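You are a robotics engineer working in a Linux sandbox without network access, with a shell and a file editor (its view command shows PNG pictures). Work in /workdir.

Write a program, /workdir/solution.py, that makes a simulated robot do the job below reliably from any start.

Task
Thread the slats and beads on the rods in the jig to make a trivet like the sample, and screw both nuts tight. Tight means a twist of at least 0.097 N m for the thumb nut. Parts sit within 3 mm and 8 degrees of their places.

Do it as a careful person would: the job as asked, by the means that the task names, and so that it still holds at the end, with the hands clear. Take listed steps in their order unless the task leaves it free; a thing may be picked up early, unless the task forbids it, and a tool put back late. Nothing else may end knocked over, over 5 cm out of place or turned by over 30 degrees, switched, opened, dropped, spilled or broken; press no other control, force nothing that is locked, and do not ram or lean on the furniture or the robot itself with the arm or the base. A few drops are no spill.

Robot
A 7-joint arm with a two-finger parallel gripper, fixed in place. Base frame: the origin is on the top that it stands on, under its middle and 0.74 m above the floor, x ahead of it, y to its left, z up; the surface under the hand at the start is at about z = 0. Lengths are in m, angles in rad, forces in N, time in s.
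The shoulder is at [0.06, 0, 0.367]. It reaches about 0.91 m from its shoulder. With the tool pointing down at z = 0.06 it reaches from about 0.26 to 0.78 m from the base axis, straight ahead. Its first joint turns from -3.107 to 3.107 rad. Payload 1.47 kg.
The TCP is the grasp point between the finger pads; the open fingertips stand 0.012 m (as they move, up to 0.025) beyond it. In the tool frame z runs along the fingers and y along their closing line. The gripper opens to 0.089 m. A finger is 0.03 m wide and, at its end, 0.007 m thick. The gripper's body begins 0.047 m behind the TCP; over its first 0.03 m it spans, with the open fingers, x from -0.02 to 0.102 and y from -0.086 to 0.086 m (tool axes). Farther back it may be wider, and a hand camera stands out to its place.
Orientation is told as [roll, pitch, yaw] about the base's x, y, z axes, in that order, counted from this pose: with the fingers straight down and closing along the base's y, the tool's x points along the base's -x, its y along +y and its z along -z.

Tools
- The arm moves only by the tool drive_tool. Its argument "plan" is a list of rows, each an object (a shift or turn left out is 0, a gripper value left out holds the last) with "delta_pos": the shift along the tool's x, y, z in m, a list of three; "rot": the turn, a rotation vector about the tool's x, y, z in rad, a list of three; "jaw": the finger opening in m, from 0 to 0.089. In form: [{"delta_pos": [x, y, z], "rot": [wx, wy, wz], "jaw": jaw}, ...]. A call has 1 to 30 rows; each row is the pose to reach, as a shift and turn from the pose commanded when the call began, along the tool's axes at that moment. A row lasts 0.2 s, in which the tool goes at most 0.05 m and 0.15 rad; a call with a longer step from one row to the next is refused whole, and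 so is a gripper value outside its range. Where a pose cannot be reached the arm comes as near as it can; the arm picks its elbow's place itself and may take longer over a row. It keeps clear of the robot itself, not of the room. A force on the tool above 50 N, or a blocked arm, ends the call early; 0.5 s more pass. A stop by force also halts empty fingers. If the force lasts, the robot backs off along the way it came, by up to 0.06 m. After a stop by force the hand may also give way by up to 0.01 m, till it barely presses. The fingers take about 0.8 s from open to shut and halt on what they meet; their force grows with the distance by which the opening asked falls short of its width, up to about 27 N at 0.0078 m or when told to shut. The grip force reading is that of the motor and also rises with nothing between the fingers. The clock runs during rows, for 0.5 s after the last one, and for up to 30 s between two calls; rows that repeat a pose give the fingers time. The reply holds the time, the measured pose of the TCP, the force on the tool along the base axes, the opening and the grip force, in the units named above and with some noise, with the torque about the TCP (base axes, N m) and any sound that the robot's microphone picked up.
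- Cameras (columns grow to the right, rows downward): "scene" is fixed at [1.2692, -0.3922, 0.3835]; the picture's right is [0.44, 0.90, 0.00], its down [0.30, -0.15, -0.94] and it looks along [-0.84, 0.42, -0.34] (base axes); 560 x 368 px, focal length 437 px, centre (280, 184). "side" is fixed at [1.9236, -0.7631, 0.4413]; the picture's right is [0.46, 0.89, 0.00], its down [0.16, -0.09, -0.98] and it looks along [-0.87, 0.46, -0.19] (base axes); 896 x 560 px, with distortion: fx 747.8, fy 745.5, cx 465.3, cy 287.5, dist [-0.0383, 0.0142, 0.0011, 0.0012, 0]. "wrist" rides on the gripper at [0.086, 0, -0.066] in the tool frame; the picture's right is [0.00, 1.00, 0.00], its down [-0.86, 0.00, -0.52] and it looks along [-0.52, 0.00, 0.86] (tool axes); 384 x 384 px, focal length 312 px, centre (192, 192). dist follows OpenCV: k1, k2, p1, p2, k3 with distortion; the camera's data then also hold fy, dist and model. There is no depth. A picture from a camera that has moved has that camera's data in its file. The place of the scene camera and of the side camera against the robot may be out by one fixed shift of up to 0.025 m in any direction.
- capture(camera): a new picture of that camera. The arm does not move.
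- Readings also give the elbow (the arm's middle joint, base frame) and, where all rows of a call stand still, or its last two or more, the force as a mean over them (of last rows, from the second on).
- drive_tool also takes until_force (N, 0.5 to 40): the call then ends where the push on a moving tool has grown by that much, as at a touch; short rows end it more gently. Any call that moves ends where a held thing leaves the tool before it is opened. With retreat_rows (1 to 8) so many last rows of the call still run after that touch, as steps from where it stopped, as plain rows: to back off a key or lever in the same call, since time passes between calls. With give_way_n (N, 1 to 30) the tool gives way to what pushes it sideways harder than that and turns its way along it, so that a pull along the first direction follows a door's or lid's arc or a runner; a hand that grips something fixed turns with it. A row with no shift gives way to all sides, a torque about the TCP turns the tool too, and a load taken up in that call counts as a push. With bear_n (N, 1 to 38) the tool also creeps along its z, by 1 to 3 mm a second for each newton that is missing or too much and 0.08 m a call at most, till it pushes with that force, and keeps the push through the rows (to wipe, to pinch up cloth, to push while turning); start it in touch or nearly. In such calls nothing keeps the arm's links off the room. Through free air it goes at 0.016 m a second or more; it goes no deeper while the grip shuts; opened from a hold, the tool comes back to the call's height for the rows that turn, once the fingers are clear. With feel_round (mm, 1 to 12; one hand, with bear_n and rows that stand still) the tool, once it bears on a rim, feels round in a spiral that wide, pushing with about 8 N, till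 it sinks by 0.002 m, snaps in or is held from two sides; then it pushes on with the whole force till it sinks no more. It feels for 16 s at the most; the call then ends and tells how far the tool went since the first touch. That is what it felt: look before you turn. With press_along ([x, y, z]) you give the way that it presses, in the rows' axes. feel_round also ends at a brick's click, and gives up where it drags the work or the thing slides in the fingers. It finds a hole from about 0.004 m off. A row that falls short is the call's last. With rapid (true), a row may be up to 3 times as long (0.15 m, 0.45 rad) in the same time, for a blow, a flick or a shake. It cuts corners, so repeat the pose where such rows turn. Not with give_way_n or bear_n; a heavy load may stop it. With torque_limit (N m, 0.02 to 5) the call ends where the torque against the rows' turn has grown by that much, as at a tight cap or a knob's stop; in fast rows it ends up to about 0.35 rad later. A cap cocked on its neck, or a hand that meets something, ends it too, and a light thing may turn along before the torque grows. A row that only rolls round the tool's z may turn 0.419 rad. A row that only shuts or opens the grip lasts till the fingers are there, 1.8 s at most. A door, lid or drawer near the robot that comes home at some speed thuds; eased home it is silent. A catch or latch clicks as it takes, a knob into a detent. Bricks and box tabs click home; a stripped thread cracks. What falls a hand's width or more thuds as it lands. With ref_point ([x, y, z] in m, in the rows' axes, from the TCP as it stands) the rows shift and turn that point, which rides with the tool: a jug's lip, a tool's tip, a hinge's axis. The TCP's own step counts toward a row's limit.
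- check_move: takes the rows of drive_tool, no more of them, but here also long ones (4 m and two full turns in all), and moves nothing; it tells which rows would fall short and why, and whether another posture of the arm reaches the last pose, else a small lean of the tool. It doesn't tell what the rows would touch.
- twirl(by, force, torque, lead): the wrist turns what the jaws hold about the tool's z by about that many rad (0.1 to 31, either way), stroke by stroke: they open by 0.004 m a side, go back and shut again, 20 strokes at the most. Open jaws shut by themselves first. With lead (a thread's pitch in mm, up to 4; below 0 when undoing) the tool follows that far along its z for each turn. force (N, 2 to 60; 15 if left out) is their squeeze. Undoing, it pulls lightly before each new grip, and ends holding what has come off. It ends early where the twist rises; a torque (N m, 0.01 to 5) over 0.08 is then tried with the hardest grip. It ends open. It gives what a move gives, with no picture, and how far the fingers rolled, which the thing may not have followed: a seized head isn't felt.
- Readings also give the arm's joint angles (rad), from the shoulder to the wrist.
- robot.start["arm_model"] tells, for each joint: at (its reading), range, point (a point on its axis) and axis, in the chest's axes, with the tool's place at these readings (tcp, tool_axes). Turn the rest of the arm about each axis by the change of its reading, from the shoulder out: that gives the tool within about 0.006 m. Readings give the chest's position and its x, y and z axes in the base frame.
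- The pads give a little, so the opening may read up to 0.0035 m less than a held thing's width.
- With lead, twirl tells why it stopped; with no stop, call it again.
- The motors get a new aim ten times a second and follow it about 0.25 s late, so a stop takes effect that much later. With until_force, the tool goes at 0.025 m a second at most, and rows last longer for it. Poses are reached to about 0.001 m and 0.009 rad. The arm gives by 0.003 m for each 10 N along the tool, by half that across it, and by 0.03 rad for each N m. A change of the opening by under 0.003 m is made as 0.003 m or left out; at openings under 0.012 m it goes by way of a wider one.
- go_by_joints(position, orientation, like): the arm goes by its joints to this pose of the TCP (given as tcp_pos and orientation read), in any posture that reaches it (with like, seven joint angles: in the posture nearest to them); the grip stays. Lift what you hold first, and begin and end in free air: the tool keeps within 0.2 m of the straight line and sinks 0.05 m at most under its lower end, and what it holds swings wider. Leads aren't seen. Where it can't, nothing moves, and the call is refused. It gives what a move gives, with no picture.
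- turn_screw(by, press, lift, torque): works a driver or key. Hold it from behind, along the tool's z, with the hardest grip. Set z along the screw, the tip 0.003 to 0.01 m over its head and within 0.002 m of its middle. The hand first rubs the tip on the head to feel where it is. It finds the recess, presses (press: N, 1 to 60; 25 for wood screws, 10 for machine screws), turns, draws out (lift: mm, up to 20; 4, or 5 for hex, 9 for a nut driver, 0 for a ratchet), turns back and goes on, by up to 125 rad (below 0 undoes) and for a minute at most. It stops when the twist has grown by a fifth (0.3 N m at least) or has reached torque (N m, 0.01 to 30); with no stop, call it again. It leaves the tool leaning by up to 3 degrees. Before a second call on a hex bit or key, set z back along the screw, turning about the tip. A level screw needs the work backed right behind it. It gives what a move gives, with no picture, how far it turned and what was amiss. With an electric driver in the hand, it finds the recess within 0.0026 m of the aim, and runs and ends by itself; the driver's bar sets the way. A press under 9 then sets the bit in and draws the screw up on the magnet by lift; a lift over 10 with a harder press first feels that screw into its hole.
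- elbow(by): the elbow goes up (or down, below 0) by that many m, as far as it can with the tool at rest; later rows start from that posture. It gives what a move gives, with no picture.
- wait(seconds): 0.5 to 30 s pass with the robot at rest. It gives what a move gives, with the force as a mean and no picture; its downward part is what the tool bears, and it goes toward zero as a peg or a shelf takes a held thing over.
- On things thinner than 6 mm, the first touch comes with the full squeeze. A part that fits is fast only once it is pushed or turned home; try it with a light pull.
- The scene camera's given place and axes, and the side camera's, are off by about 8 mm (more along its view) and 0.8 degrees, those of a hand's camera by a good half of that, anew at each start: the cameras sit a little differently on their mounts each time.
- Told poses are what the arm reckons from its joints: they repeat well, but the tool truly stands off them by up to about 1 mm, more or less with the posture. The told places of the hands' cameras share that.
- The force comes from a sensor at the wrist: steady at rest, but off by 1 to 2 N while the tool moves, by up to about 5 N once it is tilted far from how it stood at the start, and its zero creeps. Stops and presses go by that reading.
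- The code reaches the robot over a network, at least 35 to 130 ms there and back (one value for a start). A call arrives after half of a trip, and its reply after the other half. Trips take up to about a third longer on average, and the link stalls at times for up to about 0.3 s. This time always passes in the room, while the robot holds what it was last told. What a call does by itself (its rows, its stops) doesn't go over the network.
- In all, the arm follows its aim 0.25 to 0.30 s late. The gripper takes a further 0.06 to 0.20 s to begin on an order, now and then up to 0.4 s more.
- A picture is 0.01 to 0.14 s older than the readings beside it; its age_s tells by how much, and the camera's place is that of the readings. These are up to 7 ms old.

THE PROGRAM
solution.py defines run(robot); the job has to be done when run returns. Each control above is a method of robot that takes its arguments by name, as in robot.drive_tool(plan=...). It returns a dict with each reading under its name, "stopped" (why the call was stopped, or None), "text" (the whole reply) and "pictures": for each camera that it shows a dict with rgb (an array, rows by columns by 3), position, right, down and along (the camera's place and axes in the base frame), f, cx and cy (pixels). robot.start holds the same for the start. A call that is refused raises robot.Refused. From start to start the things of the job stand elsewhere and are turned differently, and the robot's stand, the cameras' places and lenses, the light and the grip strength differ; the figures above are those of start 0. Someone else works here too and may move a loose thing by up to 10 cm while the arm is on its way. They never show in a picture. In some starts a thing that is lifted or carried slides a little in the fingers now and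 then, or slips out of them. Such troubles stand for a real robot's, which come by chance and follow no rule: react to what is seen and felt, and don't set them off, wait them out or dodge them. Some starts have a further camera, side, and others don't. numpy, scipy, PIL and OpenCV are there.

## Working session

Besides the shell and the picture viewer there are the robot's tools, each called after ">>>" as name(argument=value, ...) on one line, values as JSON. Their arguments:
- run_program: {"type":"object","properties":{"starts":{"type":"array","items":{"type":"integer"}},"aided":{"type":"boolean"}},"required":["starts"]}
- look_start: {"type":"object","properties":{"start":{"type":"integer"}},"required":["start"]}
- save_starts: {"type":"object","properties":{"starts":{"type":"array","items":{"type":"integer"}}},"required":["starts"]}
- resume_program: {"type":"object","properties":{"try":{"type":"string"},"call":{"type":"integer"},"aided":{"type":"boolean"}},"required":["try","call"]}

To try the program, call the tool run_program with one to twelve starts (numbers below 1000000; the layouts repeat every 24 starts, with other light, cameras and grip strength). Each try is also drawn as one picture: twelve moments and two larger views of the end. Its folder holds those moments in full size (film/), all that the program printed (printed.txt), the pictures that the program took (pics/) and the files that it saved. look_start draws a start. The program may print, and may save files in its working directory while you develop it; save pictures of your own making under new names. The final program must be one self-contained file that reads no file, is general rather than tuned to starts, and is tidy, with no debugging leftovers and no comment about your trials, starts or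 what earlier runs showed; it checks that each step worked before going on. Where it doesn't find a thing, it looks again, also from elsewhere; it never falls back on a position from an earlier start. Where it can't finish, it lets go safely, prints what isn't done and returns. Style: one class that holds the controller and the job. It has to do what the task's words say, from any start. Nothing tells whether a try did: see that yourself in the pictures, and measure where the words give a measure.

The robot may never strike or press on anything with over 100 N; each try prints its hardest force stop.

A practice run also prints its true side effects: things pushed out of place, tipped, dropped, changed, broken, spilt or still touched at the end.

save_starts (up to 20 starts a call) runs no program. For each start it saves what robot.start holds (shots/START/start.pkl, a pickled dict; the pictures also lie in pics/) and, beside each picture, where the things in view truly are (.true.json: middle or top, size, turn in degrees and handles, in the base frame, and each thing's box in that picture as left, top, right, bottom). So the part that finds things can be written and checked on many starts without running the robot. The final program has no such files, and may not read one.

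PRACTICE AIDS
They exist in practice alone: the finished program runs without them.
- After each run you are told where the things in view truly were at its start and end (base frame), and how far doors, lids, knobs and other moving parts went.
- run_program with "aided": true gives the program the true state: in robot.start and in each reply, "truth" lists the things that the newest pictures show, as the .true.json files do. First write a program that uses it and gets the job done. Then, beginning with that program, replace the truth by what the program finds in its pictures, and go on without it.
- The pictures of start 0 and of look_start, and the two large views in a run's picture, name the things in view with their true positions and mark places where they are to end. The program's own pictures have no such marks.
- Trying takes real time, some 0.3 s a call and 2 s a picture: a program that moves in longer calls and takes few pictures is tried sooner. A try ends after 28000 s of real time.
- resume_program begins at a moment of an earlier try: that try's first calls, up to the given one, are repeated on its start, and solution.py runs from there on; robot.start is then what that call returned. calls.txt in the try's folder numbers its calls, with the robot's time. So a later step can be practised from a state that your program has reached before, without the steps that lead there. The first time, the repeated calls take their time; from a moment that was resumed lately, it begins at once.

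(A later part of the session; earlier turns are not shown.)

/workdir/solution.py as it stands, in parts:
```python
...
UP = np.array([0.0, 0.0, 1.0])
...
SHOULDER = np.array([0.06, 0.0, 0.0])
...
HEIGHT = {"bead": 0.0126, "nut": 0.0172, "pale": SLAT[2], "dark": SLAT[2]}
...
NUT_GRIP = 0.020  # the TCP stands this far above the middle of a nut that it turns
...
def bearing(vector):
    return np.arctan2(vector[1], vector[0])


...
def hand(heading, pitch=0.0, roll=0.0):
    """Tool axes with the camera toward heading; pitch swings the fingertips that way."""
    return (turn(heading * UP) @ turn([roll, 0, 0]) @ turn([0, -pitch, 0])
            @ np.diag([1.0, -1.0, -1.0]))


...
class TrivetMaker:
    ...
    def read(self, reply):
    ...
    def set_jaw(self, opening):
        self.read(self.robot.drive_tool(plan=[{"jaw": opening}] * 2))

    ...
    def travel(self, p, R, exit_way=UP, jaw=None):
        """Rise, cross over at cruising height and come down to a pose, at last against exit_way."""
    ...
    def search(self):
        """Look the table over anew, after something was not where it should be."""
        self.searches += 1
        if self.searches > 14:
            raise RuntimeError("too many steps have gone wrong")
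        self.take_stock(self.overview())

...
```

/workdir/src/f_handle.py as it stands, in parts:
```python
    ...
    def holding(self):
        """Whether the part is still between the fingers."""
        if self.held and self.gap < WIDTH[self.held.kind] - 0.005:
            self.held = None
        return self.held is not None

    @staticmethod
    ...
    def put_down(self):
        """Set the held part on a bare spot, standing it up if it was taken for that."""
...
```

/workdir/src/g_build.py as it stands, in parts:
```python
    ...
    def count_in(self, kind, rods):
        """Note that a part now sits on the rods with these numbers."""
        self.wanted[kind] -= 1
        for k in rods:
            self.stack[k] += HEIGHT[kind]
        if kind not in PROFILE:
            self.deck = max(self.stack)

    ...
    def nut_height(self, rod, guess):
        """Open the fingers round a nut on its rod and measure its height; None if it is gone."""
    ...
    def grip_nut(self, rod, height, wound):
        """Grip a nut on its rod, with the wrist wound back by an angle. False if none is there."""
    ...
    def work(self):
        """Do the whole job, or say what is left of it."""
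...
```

```bash
cd /workdir; sed -n 1260,1540p solution.py; cat dev/mk.sh; ls src
```

```text
            if arrived:
                break
        else:
            raise RuntimeError("no bare spot to set a part on could be reached")
        self.go(spot.p - 0.006 * UP, until_force=3, step=0.002)
        part = self.placed(self.held, self.p, self.R)
        self.let_go(0.0045)
        self.go(self.aim[0] - 0.02 * self.R[:, 2] + 0.002 * UP, step=0.002)
        if not tips_over:
            part.views = []
            self.loose.append(self.rested(part, part.R, (0,)))

    def let_go(self, spare=0.012):
        self.set_jaw(self.gap + spare)
        self.held = None

    def fetch(self, kind):
        """Get a part of this kind into the fingers, upright and gripped squarely."""
        for _ in range(12):
            parts = [part for part in self.loose if part.kind == kind]
            if parts:
                part = min(parts, key=lambda part: self.from_stack(part.c) + self.failures_at(part))
                if not self.pick(part):
                    self.failures.append(part.c)
                elif self.held.upright and self.held.square:
                    return
                else:
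                    self.put_down()
                    if not self.short_of(kind):
                        continue
            self.search()
        raise RuntimeError(f"no {kind} part could be picked up")

    def from_stack(self, place):
        """Distance of a place from the line of the stack."""
        x, y, _ = abs((place - self.jig.c) @ self.jig.R)
        return np.hypot(max(0, x - SLAT[0] / 2), y)

    def make_room(self):
        """Move the nuts away from where the stack will stand in the hand's way."""
        for _ in range(4):
            close = [part for part in self.loose if part.kind == "nut" and self.from_stack(part.c) < 0.07]
            if not close:
                return
            picked = self.pick(close[0])
            if picked:
                self.put_down()
            if not picked or self.short_of("nut"):
                self.search()

    # ------------------------------------------------------------------ building

    def check_held(self):
        """Measure the part in the fingers from a picture; False if it does not show there."""
        view = self.look()
        part = self.placed(self.held, view.p, view.R)
        if part.kind in PROFILE:
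            part.R = view.R * [1, -1, -1]
            best = self.fit(part, [view], [0.01, 0.001, 0, 0, 0, 0], (10, 6, 3, 2, 2))
        else:
            best = self.fit(part, [view], [0.01, 0.0005, 0.001, 0, 0, 0.005], holes=True)
            for x, pitch in product((0, -0.004, 0.004, -0.008, 0.008), (0, -0.06, 0.06, -0.12, 0.12)):
                if best.match > 0.62:
                    break
                slid = Record(**{**vars(part), "c": part.c + x * part.R[:, 0], "R": part.R @ turn([0, pitch, 0])})
                slid = self.fit(slid, [view], [0.01, 0.0005, 0.003, 0, 0.1, 0.005], holes=True)
                best = slid if slid.support > 1.1 * best.support else best
        shows = best.match > (0.6 if part.kind in PROFILE else 0.5)
        if shows:
            self.held = self.taken(best, view.p, view.R)
            self.held.c[1] = 0
        return shows

    def over_rods(self, place):
        """The tool's pose that holds the part just on the rods' tips."""
        R = hand(bearing(self.jig.R[:, 0]))
        if self.held.kind not in PROFILE:
            length = self.held.R[:, 0] * np.sign(self.held.R[0, 0])
            R = R @ turn([0, np.arcsin(length[2]), 0])
        return place + (ROD_TOP + HEIGHT[self.held.kind] / 2) * UP - R @ self.held.c, R

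    def feel_for_hole(self):
        """Rub the held part round on the rod's tip. True if it sinks on to the rod."""
        height = self.p[2]
        self.read(self.robot.drive_tool(plan=[{}] * 2, bear_n=4, feel_round=2))
        self.aim = (self.p, self.R)
        return self.holding() and self.p[2] < height - 0.0025

    def start_on_rods(self, place, depth):
        """Bring the held part over its place and lower it by depth past the rods' tips."""
        p, R = self.over_rods(place)
        aside = np.copysign(0.1, (self.p - place) @ self.jig.R[:, 1]) * self.jig.R[:, 1]
        if not self.carry(p + 0.02 * UP + aside, R):
            return False
        for x, y in ((0, 0), (0, 0), (2, 0), (-2, 0), (0, 2), (0, -2), (3.5, 0), (-3.5, 0)):
            if not (self.holding() and self.check_held()):
                return False
            p, R = self.over_rods(place + self.jig.R @ [x, y, 0] / 1000)
            if not (self.go(p + 0.015 * UP, R) and self.holding()):
                return False
            self.settle(p + 0.006 * UP, R, until_force=4)
            if self.go(self.aim[0] - (0.006 + depth) * UP, until_force=4, step=0.002):
                return self.holding()
            felt = self.p[2] - ROD_TOP - HEIGHT[self.held.kind] / 2
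            if self.held.kind == "nut" and self.holding() and self.feel_for_hole():
                return True
            if self.holding() and self.held.kind in PROFILE and abs(felt - self.held.c[2]) < 0.012:
                self.held.c[2] = felt
            self.go(self.aim[0] + 0.03 * UP)
        return False

    def thread(self, place, seat):
        """Thread the held part, carry it down as far as the hand can follow, and let it go."""
        if not self.start_on_rods(place, 0.005):
            return
        p, R = self.aim
        points = np.vstack([lattice(rod + seat * UP, rod + ROD_TOP * UP, 0.004) for rod in self.rods])
        lowest = seat + 0.0015 + HEIGHT[self.held.kind] / 2 - (R @ self.held.c)[2]
        while p[2] > lowest and self.clearance(p - 0.001 * UP, R, self.gap, points) > 0.002:
            p = p - 0.001 * UP
        self.go(p, until_force=6, step=0.005)
        self.let_go()

    def seen_seated(self, kind, place, seat):
        """Look from the side whether a threaded part lies on its seat."""
        part = Record(kind=kind, c=place + (seat + HEIGHT[kind] / 2) * UP, R=self.jig.R)
        for side in (-1.5, -0.9):
            for view in self.view_of(part.c, bearing(self.jig.R[:, 0]) + side, (-0.3, 0), 0.29):
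                if kind in PROFILE:
                    seen = self.fit(part, [view], [0.001, 0.001, 0.001, 0, 0, 0], (3, 2, 2))
                else:
                    seen = self.fit(part, [view], [0.001, 0.0003, 0.003, 0.02, 0.03, 0.003])
                if seen.match > 0.66 and abs(self.surface(seen)[:, 2].max() - seat - HEIGHT[kind]) < 0.003:
                    return True
        return False

    def felt_seated(self, kind, place, seat):
        """Feel from the side for a threaded part on its seat: press a slat home, pinch a bead."""
        R = hand(bearing(self.jig.R[:, 0]) - np.pi / 2, -0.72)
        on_seat = place + seat * UP - R @ [0.015, 0, TIP]
        if not self.travel(on_seat + (ROD_TOP + 0.015 - seat) * UP, R, jaw=0.024):
            raise RuntimeError("the stack could not be reached")
        self.go(on_seat + 0.003 * UP, until_force=8, step=0.005)
        above_top = self.p[2] - on_seat[2] - HEIGHT[kind]
        if above_top > 0.004:
            raise RuntimeError("a part is jammed on the rods")
        if kind != "bead":
            return above_top > -0.004
        self.set_jaw(0)
        width = self.gap
        self.set_jaw(0.024)
        return width > WIDTH["bead"] - 0.004

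    def count_in(self, kind, rods):
        """Note that a part now sits on the rods with these numbers."""
        self.wanted[kind] -= 1
        for k in rods:
            self.stack[k] += HEIGHT[kind]
        if kind not in PROFILE:
            self.deck = max(self.stack)

    def add(self, kind, rods):
        """Add one part to the stack, on the rods with these numbers."""
        place, seat = np.mean([self.rods[k] for k in rods], 0), max(self.stack[k] for k in rods)
        for _ in range(6):
            self.fetch(kind)
            self.thread(place, seat)
            if self.holding():
                self.put_down()
            elif self.from_stack(self.p) < 0.02 and (self.seen_seated(kind, place, seat)
                                                     or self.felt_seated(kind, place, seat)):
                self.count_in(kind, rods)
                return
            self.search()
        raise RuntimeError(f"a {kind} part could not be threaded")

    def nut_height(self, rod, guess):
        """Open the fingers round a nut on its rod and measure its height; None if it is gone."""
        self.set_jaw(0.024)
        self.go(rod + (guess + NUT_GRIP) * UP, hand(bearing(rod - SHOULDER)))
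        view = self.look()
        fits = [self.fit(Record(kind="nut", c=rod + (guess + shift) * UP, R=np.eye(3)), [view],
                         [0.0002, 0.0002, 0.01, 0, 0, 0], (6, 3, 2, 2)) for shift in (0, -0.003)]
        nut = max(fits, key=lambda fit: fit.match)
        return nut.c[2] if nut.match > 0.45 else None

    def grip_nut(self, rod, height, wound):
        """Grip a nut on its rod, with the wrist wound back by an angle. False if none is there."""
        self.settle(rod + (height + NUT_GRIP) * UP, hand(bearing(rod - SHOULDER) + wound), 0.0007)
        self.set_jaw(0)
        gripped = abs(self.gap - WIDTH["nut"]) < 0.003
        if not gripped:
            self.set_jaw(0.024)
        return gripped

    def tighten(self, rod, height):
        """Turn a seated nut on in small steps till it is well past tight. Returns the twist."""
        self.set_jaw(0.024)
        self.go(self.aim[0], hand(bearing(rod - SHOULDER)))
        idle = np.mean([self.robot.wait(seconds=0.5)["ft_torque"][2] for _ in range(4)])
        if not self.grip_nut(rod, height, 1.5):
            return 0
        last = twist = 0
        for step in range(120):
            now = self.read(self.robot.drive_tool(plan=[{"rot": [0, 0, 0.025]}] * 2))["ft_torque"][2] - idle
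            twist, last = max(twist, min(now, last)), now
            if twist > 1.6 * TIGHT or (step > 40 and twist < 0.04):
                break
        self.aim = (self.p, self.R)
        self.set_jaw(0.024)
        return twist

    def screw(self, rod):
        """Set the held nut on a rod and turn it tight. False if it did not get on the rod."""
        if not self.start_on_rods(rod, 0.0035) and (self.holding() or self.from_stack(self.p) > 0.005):
            return False
        self.held = None
        height, seat = ROD_TOP + HEIGHT["nut"] / 2 - 0.004, self.deck + HEIGHT["nut"] / 2
        for _ in range(18):
            height = self.nut_height(rod, height)
            if height is None or not self.grip_nut(rod, height, STROKE / 2):
                return False
            p, R = self.aim
            sink = THREAD_PITCH * STROKE / (2 * np.pi) + 0.001 * (height > seat + 0.004)
            free = self.drive([(p - share * sink * UP, R @ turn(share * STROKE * UP)) for share in (0.5, 1)],
                              torque_limit=0.06)
            twist = self.tighten(rod, height) if not free and height < seat + 0.002 else 0
            if twist > 1.15 * TIGHT:
                print(f"A nut is tight, with a twist of {twist:.3f} N m.")
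                return True
        raise RuntimeError("a nut would not turn tight")

    def fasten(self, k):
        """Fetch a nut and screw it tight on the rod with this number."""
        for _ in range(5):
            self.fetch("nut")
            if self.screw(self.rods[k]):
                self.count_in("nut", [k])
                return
            if self.holding():
                self.put_down()
            self.search()
        raise RuntimeError("a nut could not be set on its rod")

    def build(self):
        self.survey()
        self.make_room()
        for colour in ORDER:
            self.add("bead", [0])
            self.add("bead", [1])
            self.add(colour, [0, 1])
        self.fasten(0)
        self.fasten(1)

    def withdraw(self):
        """Set down what the hand holds and take the hand clear of the work."""
        if self.holding():
            try:
                self.put_down()
            except RuntimeError:
                self.go(self.aim[0] * [1, 1, 0], until_force=3, step=0.005)
                self.let_go()
        elif self.gap < 0.02:
            self.set_jaw(0.024)
        self.rise()

    def work(self):
        """Do the whole job, or say what is left of it."""
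        try:
            self.build()
            print("The trivet is built and both nuts are tight.")
        except Exception as problem:
            left = ", ".join(f"{count} x {kind}" for kind, count in self.wanted.items() if count)
            print(f"Not finished: {problem}. Still to be fitted: {left}.")
        self.withdraw()


def run(robot):
    TrivetMaker(robot).work()
#!/bin/bash
# build solution.py from src (+ optional experiment file)
cd /workdir
if [ -n "$1" ]; then cat src/[a-y]_*.py dev/rec.py $1 > solution.py; else cat src/*.py > solution.py; fi
python3 -m py_compile solution.py
a_head.py
b_motion.py
c_vision.py
d_survey.py
e_plan.py
f_handle.py
g_build.py
z_run.py
```

```bash
cd /workdir; python3 - <<'E'
import re
def sub(f,a,b):
    s=open(f).read(); assert s.count(a)==1,(f,a,s.count(a)); open(f,'w').write(s.replace(a,b))
sub('src/f_handle.py','''WIDTH[self.held.kind] - 0.005:
            self.held = None
''','''WIDTH[self.held.kind] - 0.005:
            print(f"A {self.held.kind} part has slipped out of the fingers.")
            self.held = None
''')
sub('src/f_handle.py','''                    self.failures.append(part.c)
''','''                    print(f"A {kind} part could not be taken from where it was seen.")
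                    self.failures.append(part.c)
''')
sub('src/g_build.py','''                self.count_in(kind, rods)
                return
            self.search()
''','''                self.count_in(kind, rods)
                return
            print(f"A {kind} part did not get to its place on the stack.")
            self.search()
''')
sub('src/g_build.py','''                self.put_down()
            self.search()
        raise RuntimeError("a nut could''','''                self.put_down()
            print("A nut did not get on its rod.")
            self.search()
        raise RuntimeError("a nut could''')
E
cat dev/rec.py | head -40; cat src/z_run.py
cat > dev/e9.py <<'E'


class Recheck(TrivetMaker):
    def build(self):
        super().build()
        for k in (0, 1):
            rod = self.rods[k]
            h = self.deck + HEIGHT["nut"] / 2
            self.set_jaw(0.024)
            self.travel(rod + (h + NUT_GRIP + 0.04) * UP, hand(bearing(rod - SHOULDER)))
            h = self.nut_height(rod, h)
            idle = np.mean([self.robot.wait(seconds=0.5)["ft_torque"][2] for _ in range(4)])
            self.grip_nut(rod, h, 0.0)
            sign = -1
            curve = []
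            for step in range(50):
                curve.append(self.read(self.robot.drive_tool(plan=[{"rot": [0, 0, sign * 0.02]}] * 2))["ft_torque"][2] - idle)
            print("undo curve", k, "h", round(h, 4), np.round(curve, 3).tolist())
            self.aim = (self.p, self.R)
            self.set_jaw(0.024)


def run(robot):
    Recheck(robot).work()
E
cat src/[a-y]_*.py dev/e9.py > solution.py; python3 -m py_compile solution.py && echo ok
```

```text
import pickle as _pickle, time as _time
class _Rec:
    """dev only: records every call"""
    def __init__(s, robot):
        s._r = robot; s.start = robot.start; s.Refused = robot.Refused
        s.log = [('start', {}, s._pack(robot.start))]
    def _pack(s, o):
        o = dict(o); o['pictures'] = {k: {**v, 'rgb': cv2.imencode('.png', v['rgb'])[1]} for k, v in o.get('pictures', {}).items() if k != 'side'}
        return o
    def __getattr__(s, name):
        def f(**kw):
            try: o = getattr(s._r, name)(**kw)
            except s.Refused as e: note('    REFUSED', name, str(e)[:200]); s.log.append(('refused', kw, {'pictures': {}})); raise
            for l in o['text'].split('\n'):
                if l.split(':')[0] not in _STD and 'as much as was asked' not in l and 'torque grew' not in l: note('    #%d TEXT' % len(s.log), l[:160])
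            s.log.append((name, kw, s._pack(o))); return o
        return f
    def save(s): _pickle.dump(s.log, open('rec.pkl', 'wb'))
_STD = {'taken','stops so far','clock','tcp_pos','orientation','ft_force','mean force','ft_torque','finger_gap','grip_force','joint angles','elbow','chest position','chest axes',"joints allow a turn about the tool's z of",'truth'}
_notes = []
def note(*a):
    with np.printoptions(precision=2, suppress=True, linewidth=200): _notes.append(' '.join(str(x) for x in a))
def _fmt(x):
    if isinstance(x, Record):
        if hasattr(x, 'kind'):
            t = np.degrees(np.arccos(min(1, abs(x.R[2, 2]))))
            return '%s%s y%.0f t%.0f m%.2f h%.2f v%d' % (x.kind, (x.c * 1000).round(1), np.degrees(bearing(x.R[:, 0] if x.kind not in PROFILE else x.R[:, 2])), t, getattr(x, 'match', -1), getattr(x, 'holes', -1), len(getattr(x, 'views', [])))
        if hasattr(x, 'cost'):
            return 'pose%s tilt %.0f gap %.0f cost %.1f room %.1f sq %s' % ((x.p * 1000).round(0), np.degrees(np.arccos(-x.R[2, 2] * 0.999999)), x.gap * 1000, x.cost, x.room * 1000, getattr(x, 'square', None))
    if isinstance(x, np.ndarray) and x.size < 4: return str((x * 1000).round(1))
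    if isinstance(x, (list, np.ndarray)) and len(x) > 2: return '[%d]' % len(x)
    if isinstance(x, float): return '%.4f' % x
    return str(x)[:40]
def _trace(m, r):
    depth = [0]
    def wrapm(name, extra=None):
        f = getattr(m, name, None)
        if f is None: return


def run(robot):
    TrivetMaker(robot).work()
ok
```

>>> run_program(starts=[108,103], aided=true)

```text
start 108: the program ran to its end; ended at 1590 s after 1067 calls; force stops 0; side effects: none; picture: runs/025_start108/film.png
truly, at the start (base frame, m): black bead middle [0.406, -0.399, 0.006], turned 161.0 degrees; black bead middle [0.441, -0.438, 0.006], turned -172.0 degrees; pale slat middle [0.318, -0.408, 0.008], turned -35.0 degrees; black bead middle [0.259, 0.001, 0.006], turned -6.0 degrees; black bead middle [0.493, -0.235, 0.006], turned 147.0 degrees; dark slat middle [0.64, -0.268, 0.008], turned 127.0 degrees; black bead middle [0.43, -0.135, 0.006], turned -121.0 degrees; black bead middle [0.48, -0.46, 0.006], turned -81.0 degrees; pale slat middle [0.545, -0.574, 0.013], turned -23.0 degrees; black bead middle [0.32, -0.297, 0.006], turned 55.0 degrees; black bead middle [0.545, -0.406, 0.006], turned 174.0 degrees; dark slat middle [0.658, -0.475, 0.018], turned 115.0 degrees; black bead middle [0.393, -0.36, 0.006], turned -138.0 degrees; black bead middle [0.424, -0.088, 0.006], turned 152.0 degrees; pale slat middle [0.742, -0.254, 0.008], turned -45.0 degrees; thumb nut middle [0.254, -0.309, 0.009], turned -40.0 degrees
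truly, at the end (base frame, m): black bead middle [0.499, -0.318, 0.088], turned 151.0 degrees; black bead middle [0.431, -0.251, 0.116], turned -148.0 degrees; pale slat middle [0.465, -0.284, 0.047], turned -45.0 degrees; black bead middle [0.499, -0.318, 0.143], turned -55.0 degrees; black bead middle [0.431, -0.251, 0.033], turned 78.0 degrees; dark slat middle [0.465, -0.284, 0.075], turned 135.0 degrees; black bead middle [0.431, -0.25, 0.061], turned -176.0 degrees; black bead middle [0.499, -0.317, 0.116], turned -73.0 degrees; pale slat middle [0.465, -0.284, 0.157], turned -45.0 degrees; black bead middle [0.431, -0.25, 0.088], turned 72.0 degrees; black bead middle [0.499, -0.318, 0.033], turned 133.0 degrees; dark slat middle [0.465, -0.284, 0.13], turned 135.0 degrees; black bead middle [0.499, -0.318, 0.061], turned -139.0 degrees; black bead middle [0.431, -0.251, 0.143], turned 111.0 degrees; pale slat middle [0.465, -0.284, 0.102], turned -45.0 degrees; thumb nut middle [0.499, -0.318, 0.173], turned -113.0 degrees
A nut is tight, with a twist of 0.125 N m.
A nut is tight, with a twist of 0.145 N m.
undo curve 0 h 0.173 [-0.052, -0.062, -0.052, -0.042, -0.062, -0.032, -0.022, -0.042, -0.022, -0.032, -0.012, -0.022, -0.022, -0.003, -0.012, -0.012, 0.018, 0.008, 0.018, 0.028, -0.003, -0.022, -0.032, -0.073, -0.112, -0.103, -0.103, -0.122, -0.122, -0.112, -0.112, -0.112, -0.112, -0.103, -0.073, -0.092, -0.122, -0.082, -0.073, -0.082, -0.073, -0.073, -0.082, -0.073, -0.062, -0.062, -0.082, -0.052, -0.073, -0.052]
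undo curve 1 h 0.1729 [-0.08, -0.09, -0.1, -0.08, -0.07, -0.06, -0.06, -0.05, -0.06, -0.04, -0.05, -0.04, -0.02, -0.03, -0.03, -0.01, -0.02, 0.0, 0.0, 0.0, 0.03, 0.01, -0.01, -0.04, -0.06, -0.08, -0.1, -0.1, -0.13, -0.17, -0.14, -0.13, -0.11, -0.12, -0.15, -0.1, -0.16, -0.12, -0.1, -0.11, -0.09, -0.11, -0.08, -0.08, -0.09, -0.08, -0.08, -0.06, -0.08, -0.06]
The trivet is built and both nuts are tight.

start 103: the program ran to its end; ended at 1400 s after 886 calls; force stops 0; side effects: none; picture: runs/025_start103/film.png
truly, at the start (base frame, m): black bead middle [0.431, -0.22, 0.006], turned 26.0 degrees; black bead middle [0.463, -0.163, 0.006], turned -30.0 degrees; pale slat middle [0.838, -0.048, 0.016], turned -7.0 degrees; black bead middle [0.476, 0.084, 0.006], turned -155.0 degrees; black bead middle [0.368, -0.138, 0.006], turned 81.0 degrees; dark slat middle [0.587, -0.165, 0.008], turned 13.0 degrees; black bead middle [0.406, -0.103, 0.006], turned 8.0 degrees; black bead middle [0.348, 0.061, 0.006], turned -155.0 degrees; pale slat middle [0.68, -0.232, 0.008], turned 167.0 degrees; black bead middle [0.412, 0.143, 0.006], turned -143.0 degrees; black bead middle [0.414, 0.053, 0.006], turned -119.0 degrees; dark slat middle [0.733, 0.169, 0.008], turned 93.0 degrees; black bead middle [0.289, 0.087, 0.006], turned -31.0 degrees; black bead middle [0.339, -0.203, 0.006], turned -12.0 degrees; pale slat middle [0.584, 0.069, 0.008], turned -35.0 degrees; thumb nut middle [0.206, -0.214, 0.009], turned -37.0 degrees
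truly, at the end (base frame, m): black bead middle [0.528, -0.022, 0.143], turned 61.0 degrees; black bead middle [0.528, -0.022, 0.088], turned -30.0 degrees; pale slat middle [0.48, -0.023, 0.157], turned 0.0 degrees; black bead middle [0.528, -0.022, 0.061], turned -164.0 degrees; black bead middle [0.433, -0.022, 0.088], turned 101.0 degrees; dark slat middle [0.48, -0.022, 0.075], turned 0.0 degrees; black bead middle [0.528, -0.022, 0.033], turned 11.0 degrees; black bead middle [0.432, -0.022, 0.061], turned -175.0 degrees; pale slat middle [0.48, -0.022, 0.102], turned -180.0 degrees; black bead middle [0.528, -0.022, 0.116], turned -158.0 degrees; black bead middle [0.432, -0.023, 0.033], turned -111.0 degrees; dark slat middle [0.48, -0.023, 0.13], turned 0.0 degrees; black bead middle [0.432, -0.023, 0.116], turned -53.0 degrees; black bead middle [0.433, -0.023, 0.143], turned 21.0 degrees; pale slat middle [0.48, -0.022, 0.047], turned 0.0 degrees; thumb nut middle [0.528, -0.022, 0.173], turned -61.0 degrees
A nut is tight, with a twist of 0.160 N m.
A nut is tight, with a twist of 0.160 N m.
undo curve 0 h 0.173 [-0.13, -0.11, -0.11, -0.11, -0.1, -0.1, -0.09, -0.08, -0.07, -0.1, -0.11, -0.08, -0.09, -0.11, -0.06, -0.07, -0.08, -0.09, -0.12, -0.06, -0.07, -0.07, -0.06, -0.08, -0.1, -0.05, -0.07, -0.07, -0.1, -0.06, -0.07, -0.04, -0.06, -0.04, -0.06, -0.05, -0.05, -0.06, -0.06, -0.04, -0.04, -0.05, -0.04, -0.05, -0.04, -0.04, -0.05, -0.04, -0.04, -0.04]
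undo curve 1 h 0.1726 [-0.11, -0.11, -0.13, -0.11, -0.12, -0.12, -0.1, -0.1, -0.09, -0.1, -0.1, -0.06, -0.09, -0.07, -0.06, -0.07, -0.06, -0.04, -0.05, -0.02, -0.04, -0.04, -0.05, -0.04, -0.01, -0.01, -0.01, 0.01, 0.02, 0.02, 0.04, 0.03, 0.01, -0.01, -0.06, -0.05, -0.08, -0.08, -0.03, -0.1, -0.08, -0.1, -0.09, -0.09, -0.09, -0.12, -0.08, -0.08, -0.07, -0.09]
The trivet is built and both nuts are tight.
```

```bash
cd /workdir; dev/mk.sh; diff /tmp/final_v1.py solution.py; md5sum solution.py; cp solution.py /tmp/final_v2.py
```

```text
1154a1155
>             print(f"A {self.held.kind} part has slipped out of the fingers.")
1282a1284
>                     print(f"A {kind} part could not be taken from where it was seen.")
1432a1435
>             print(f"A {kind} part did not get to its place on the stack.")
1500a1504
>             print("A nut did not get on its rod.")
df5fb0a617bb42ca937c61f0df033b04  solution.py
```

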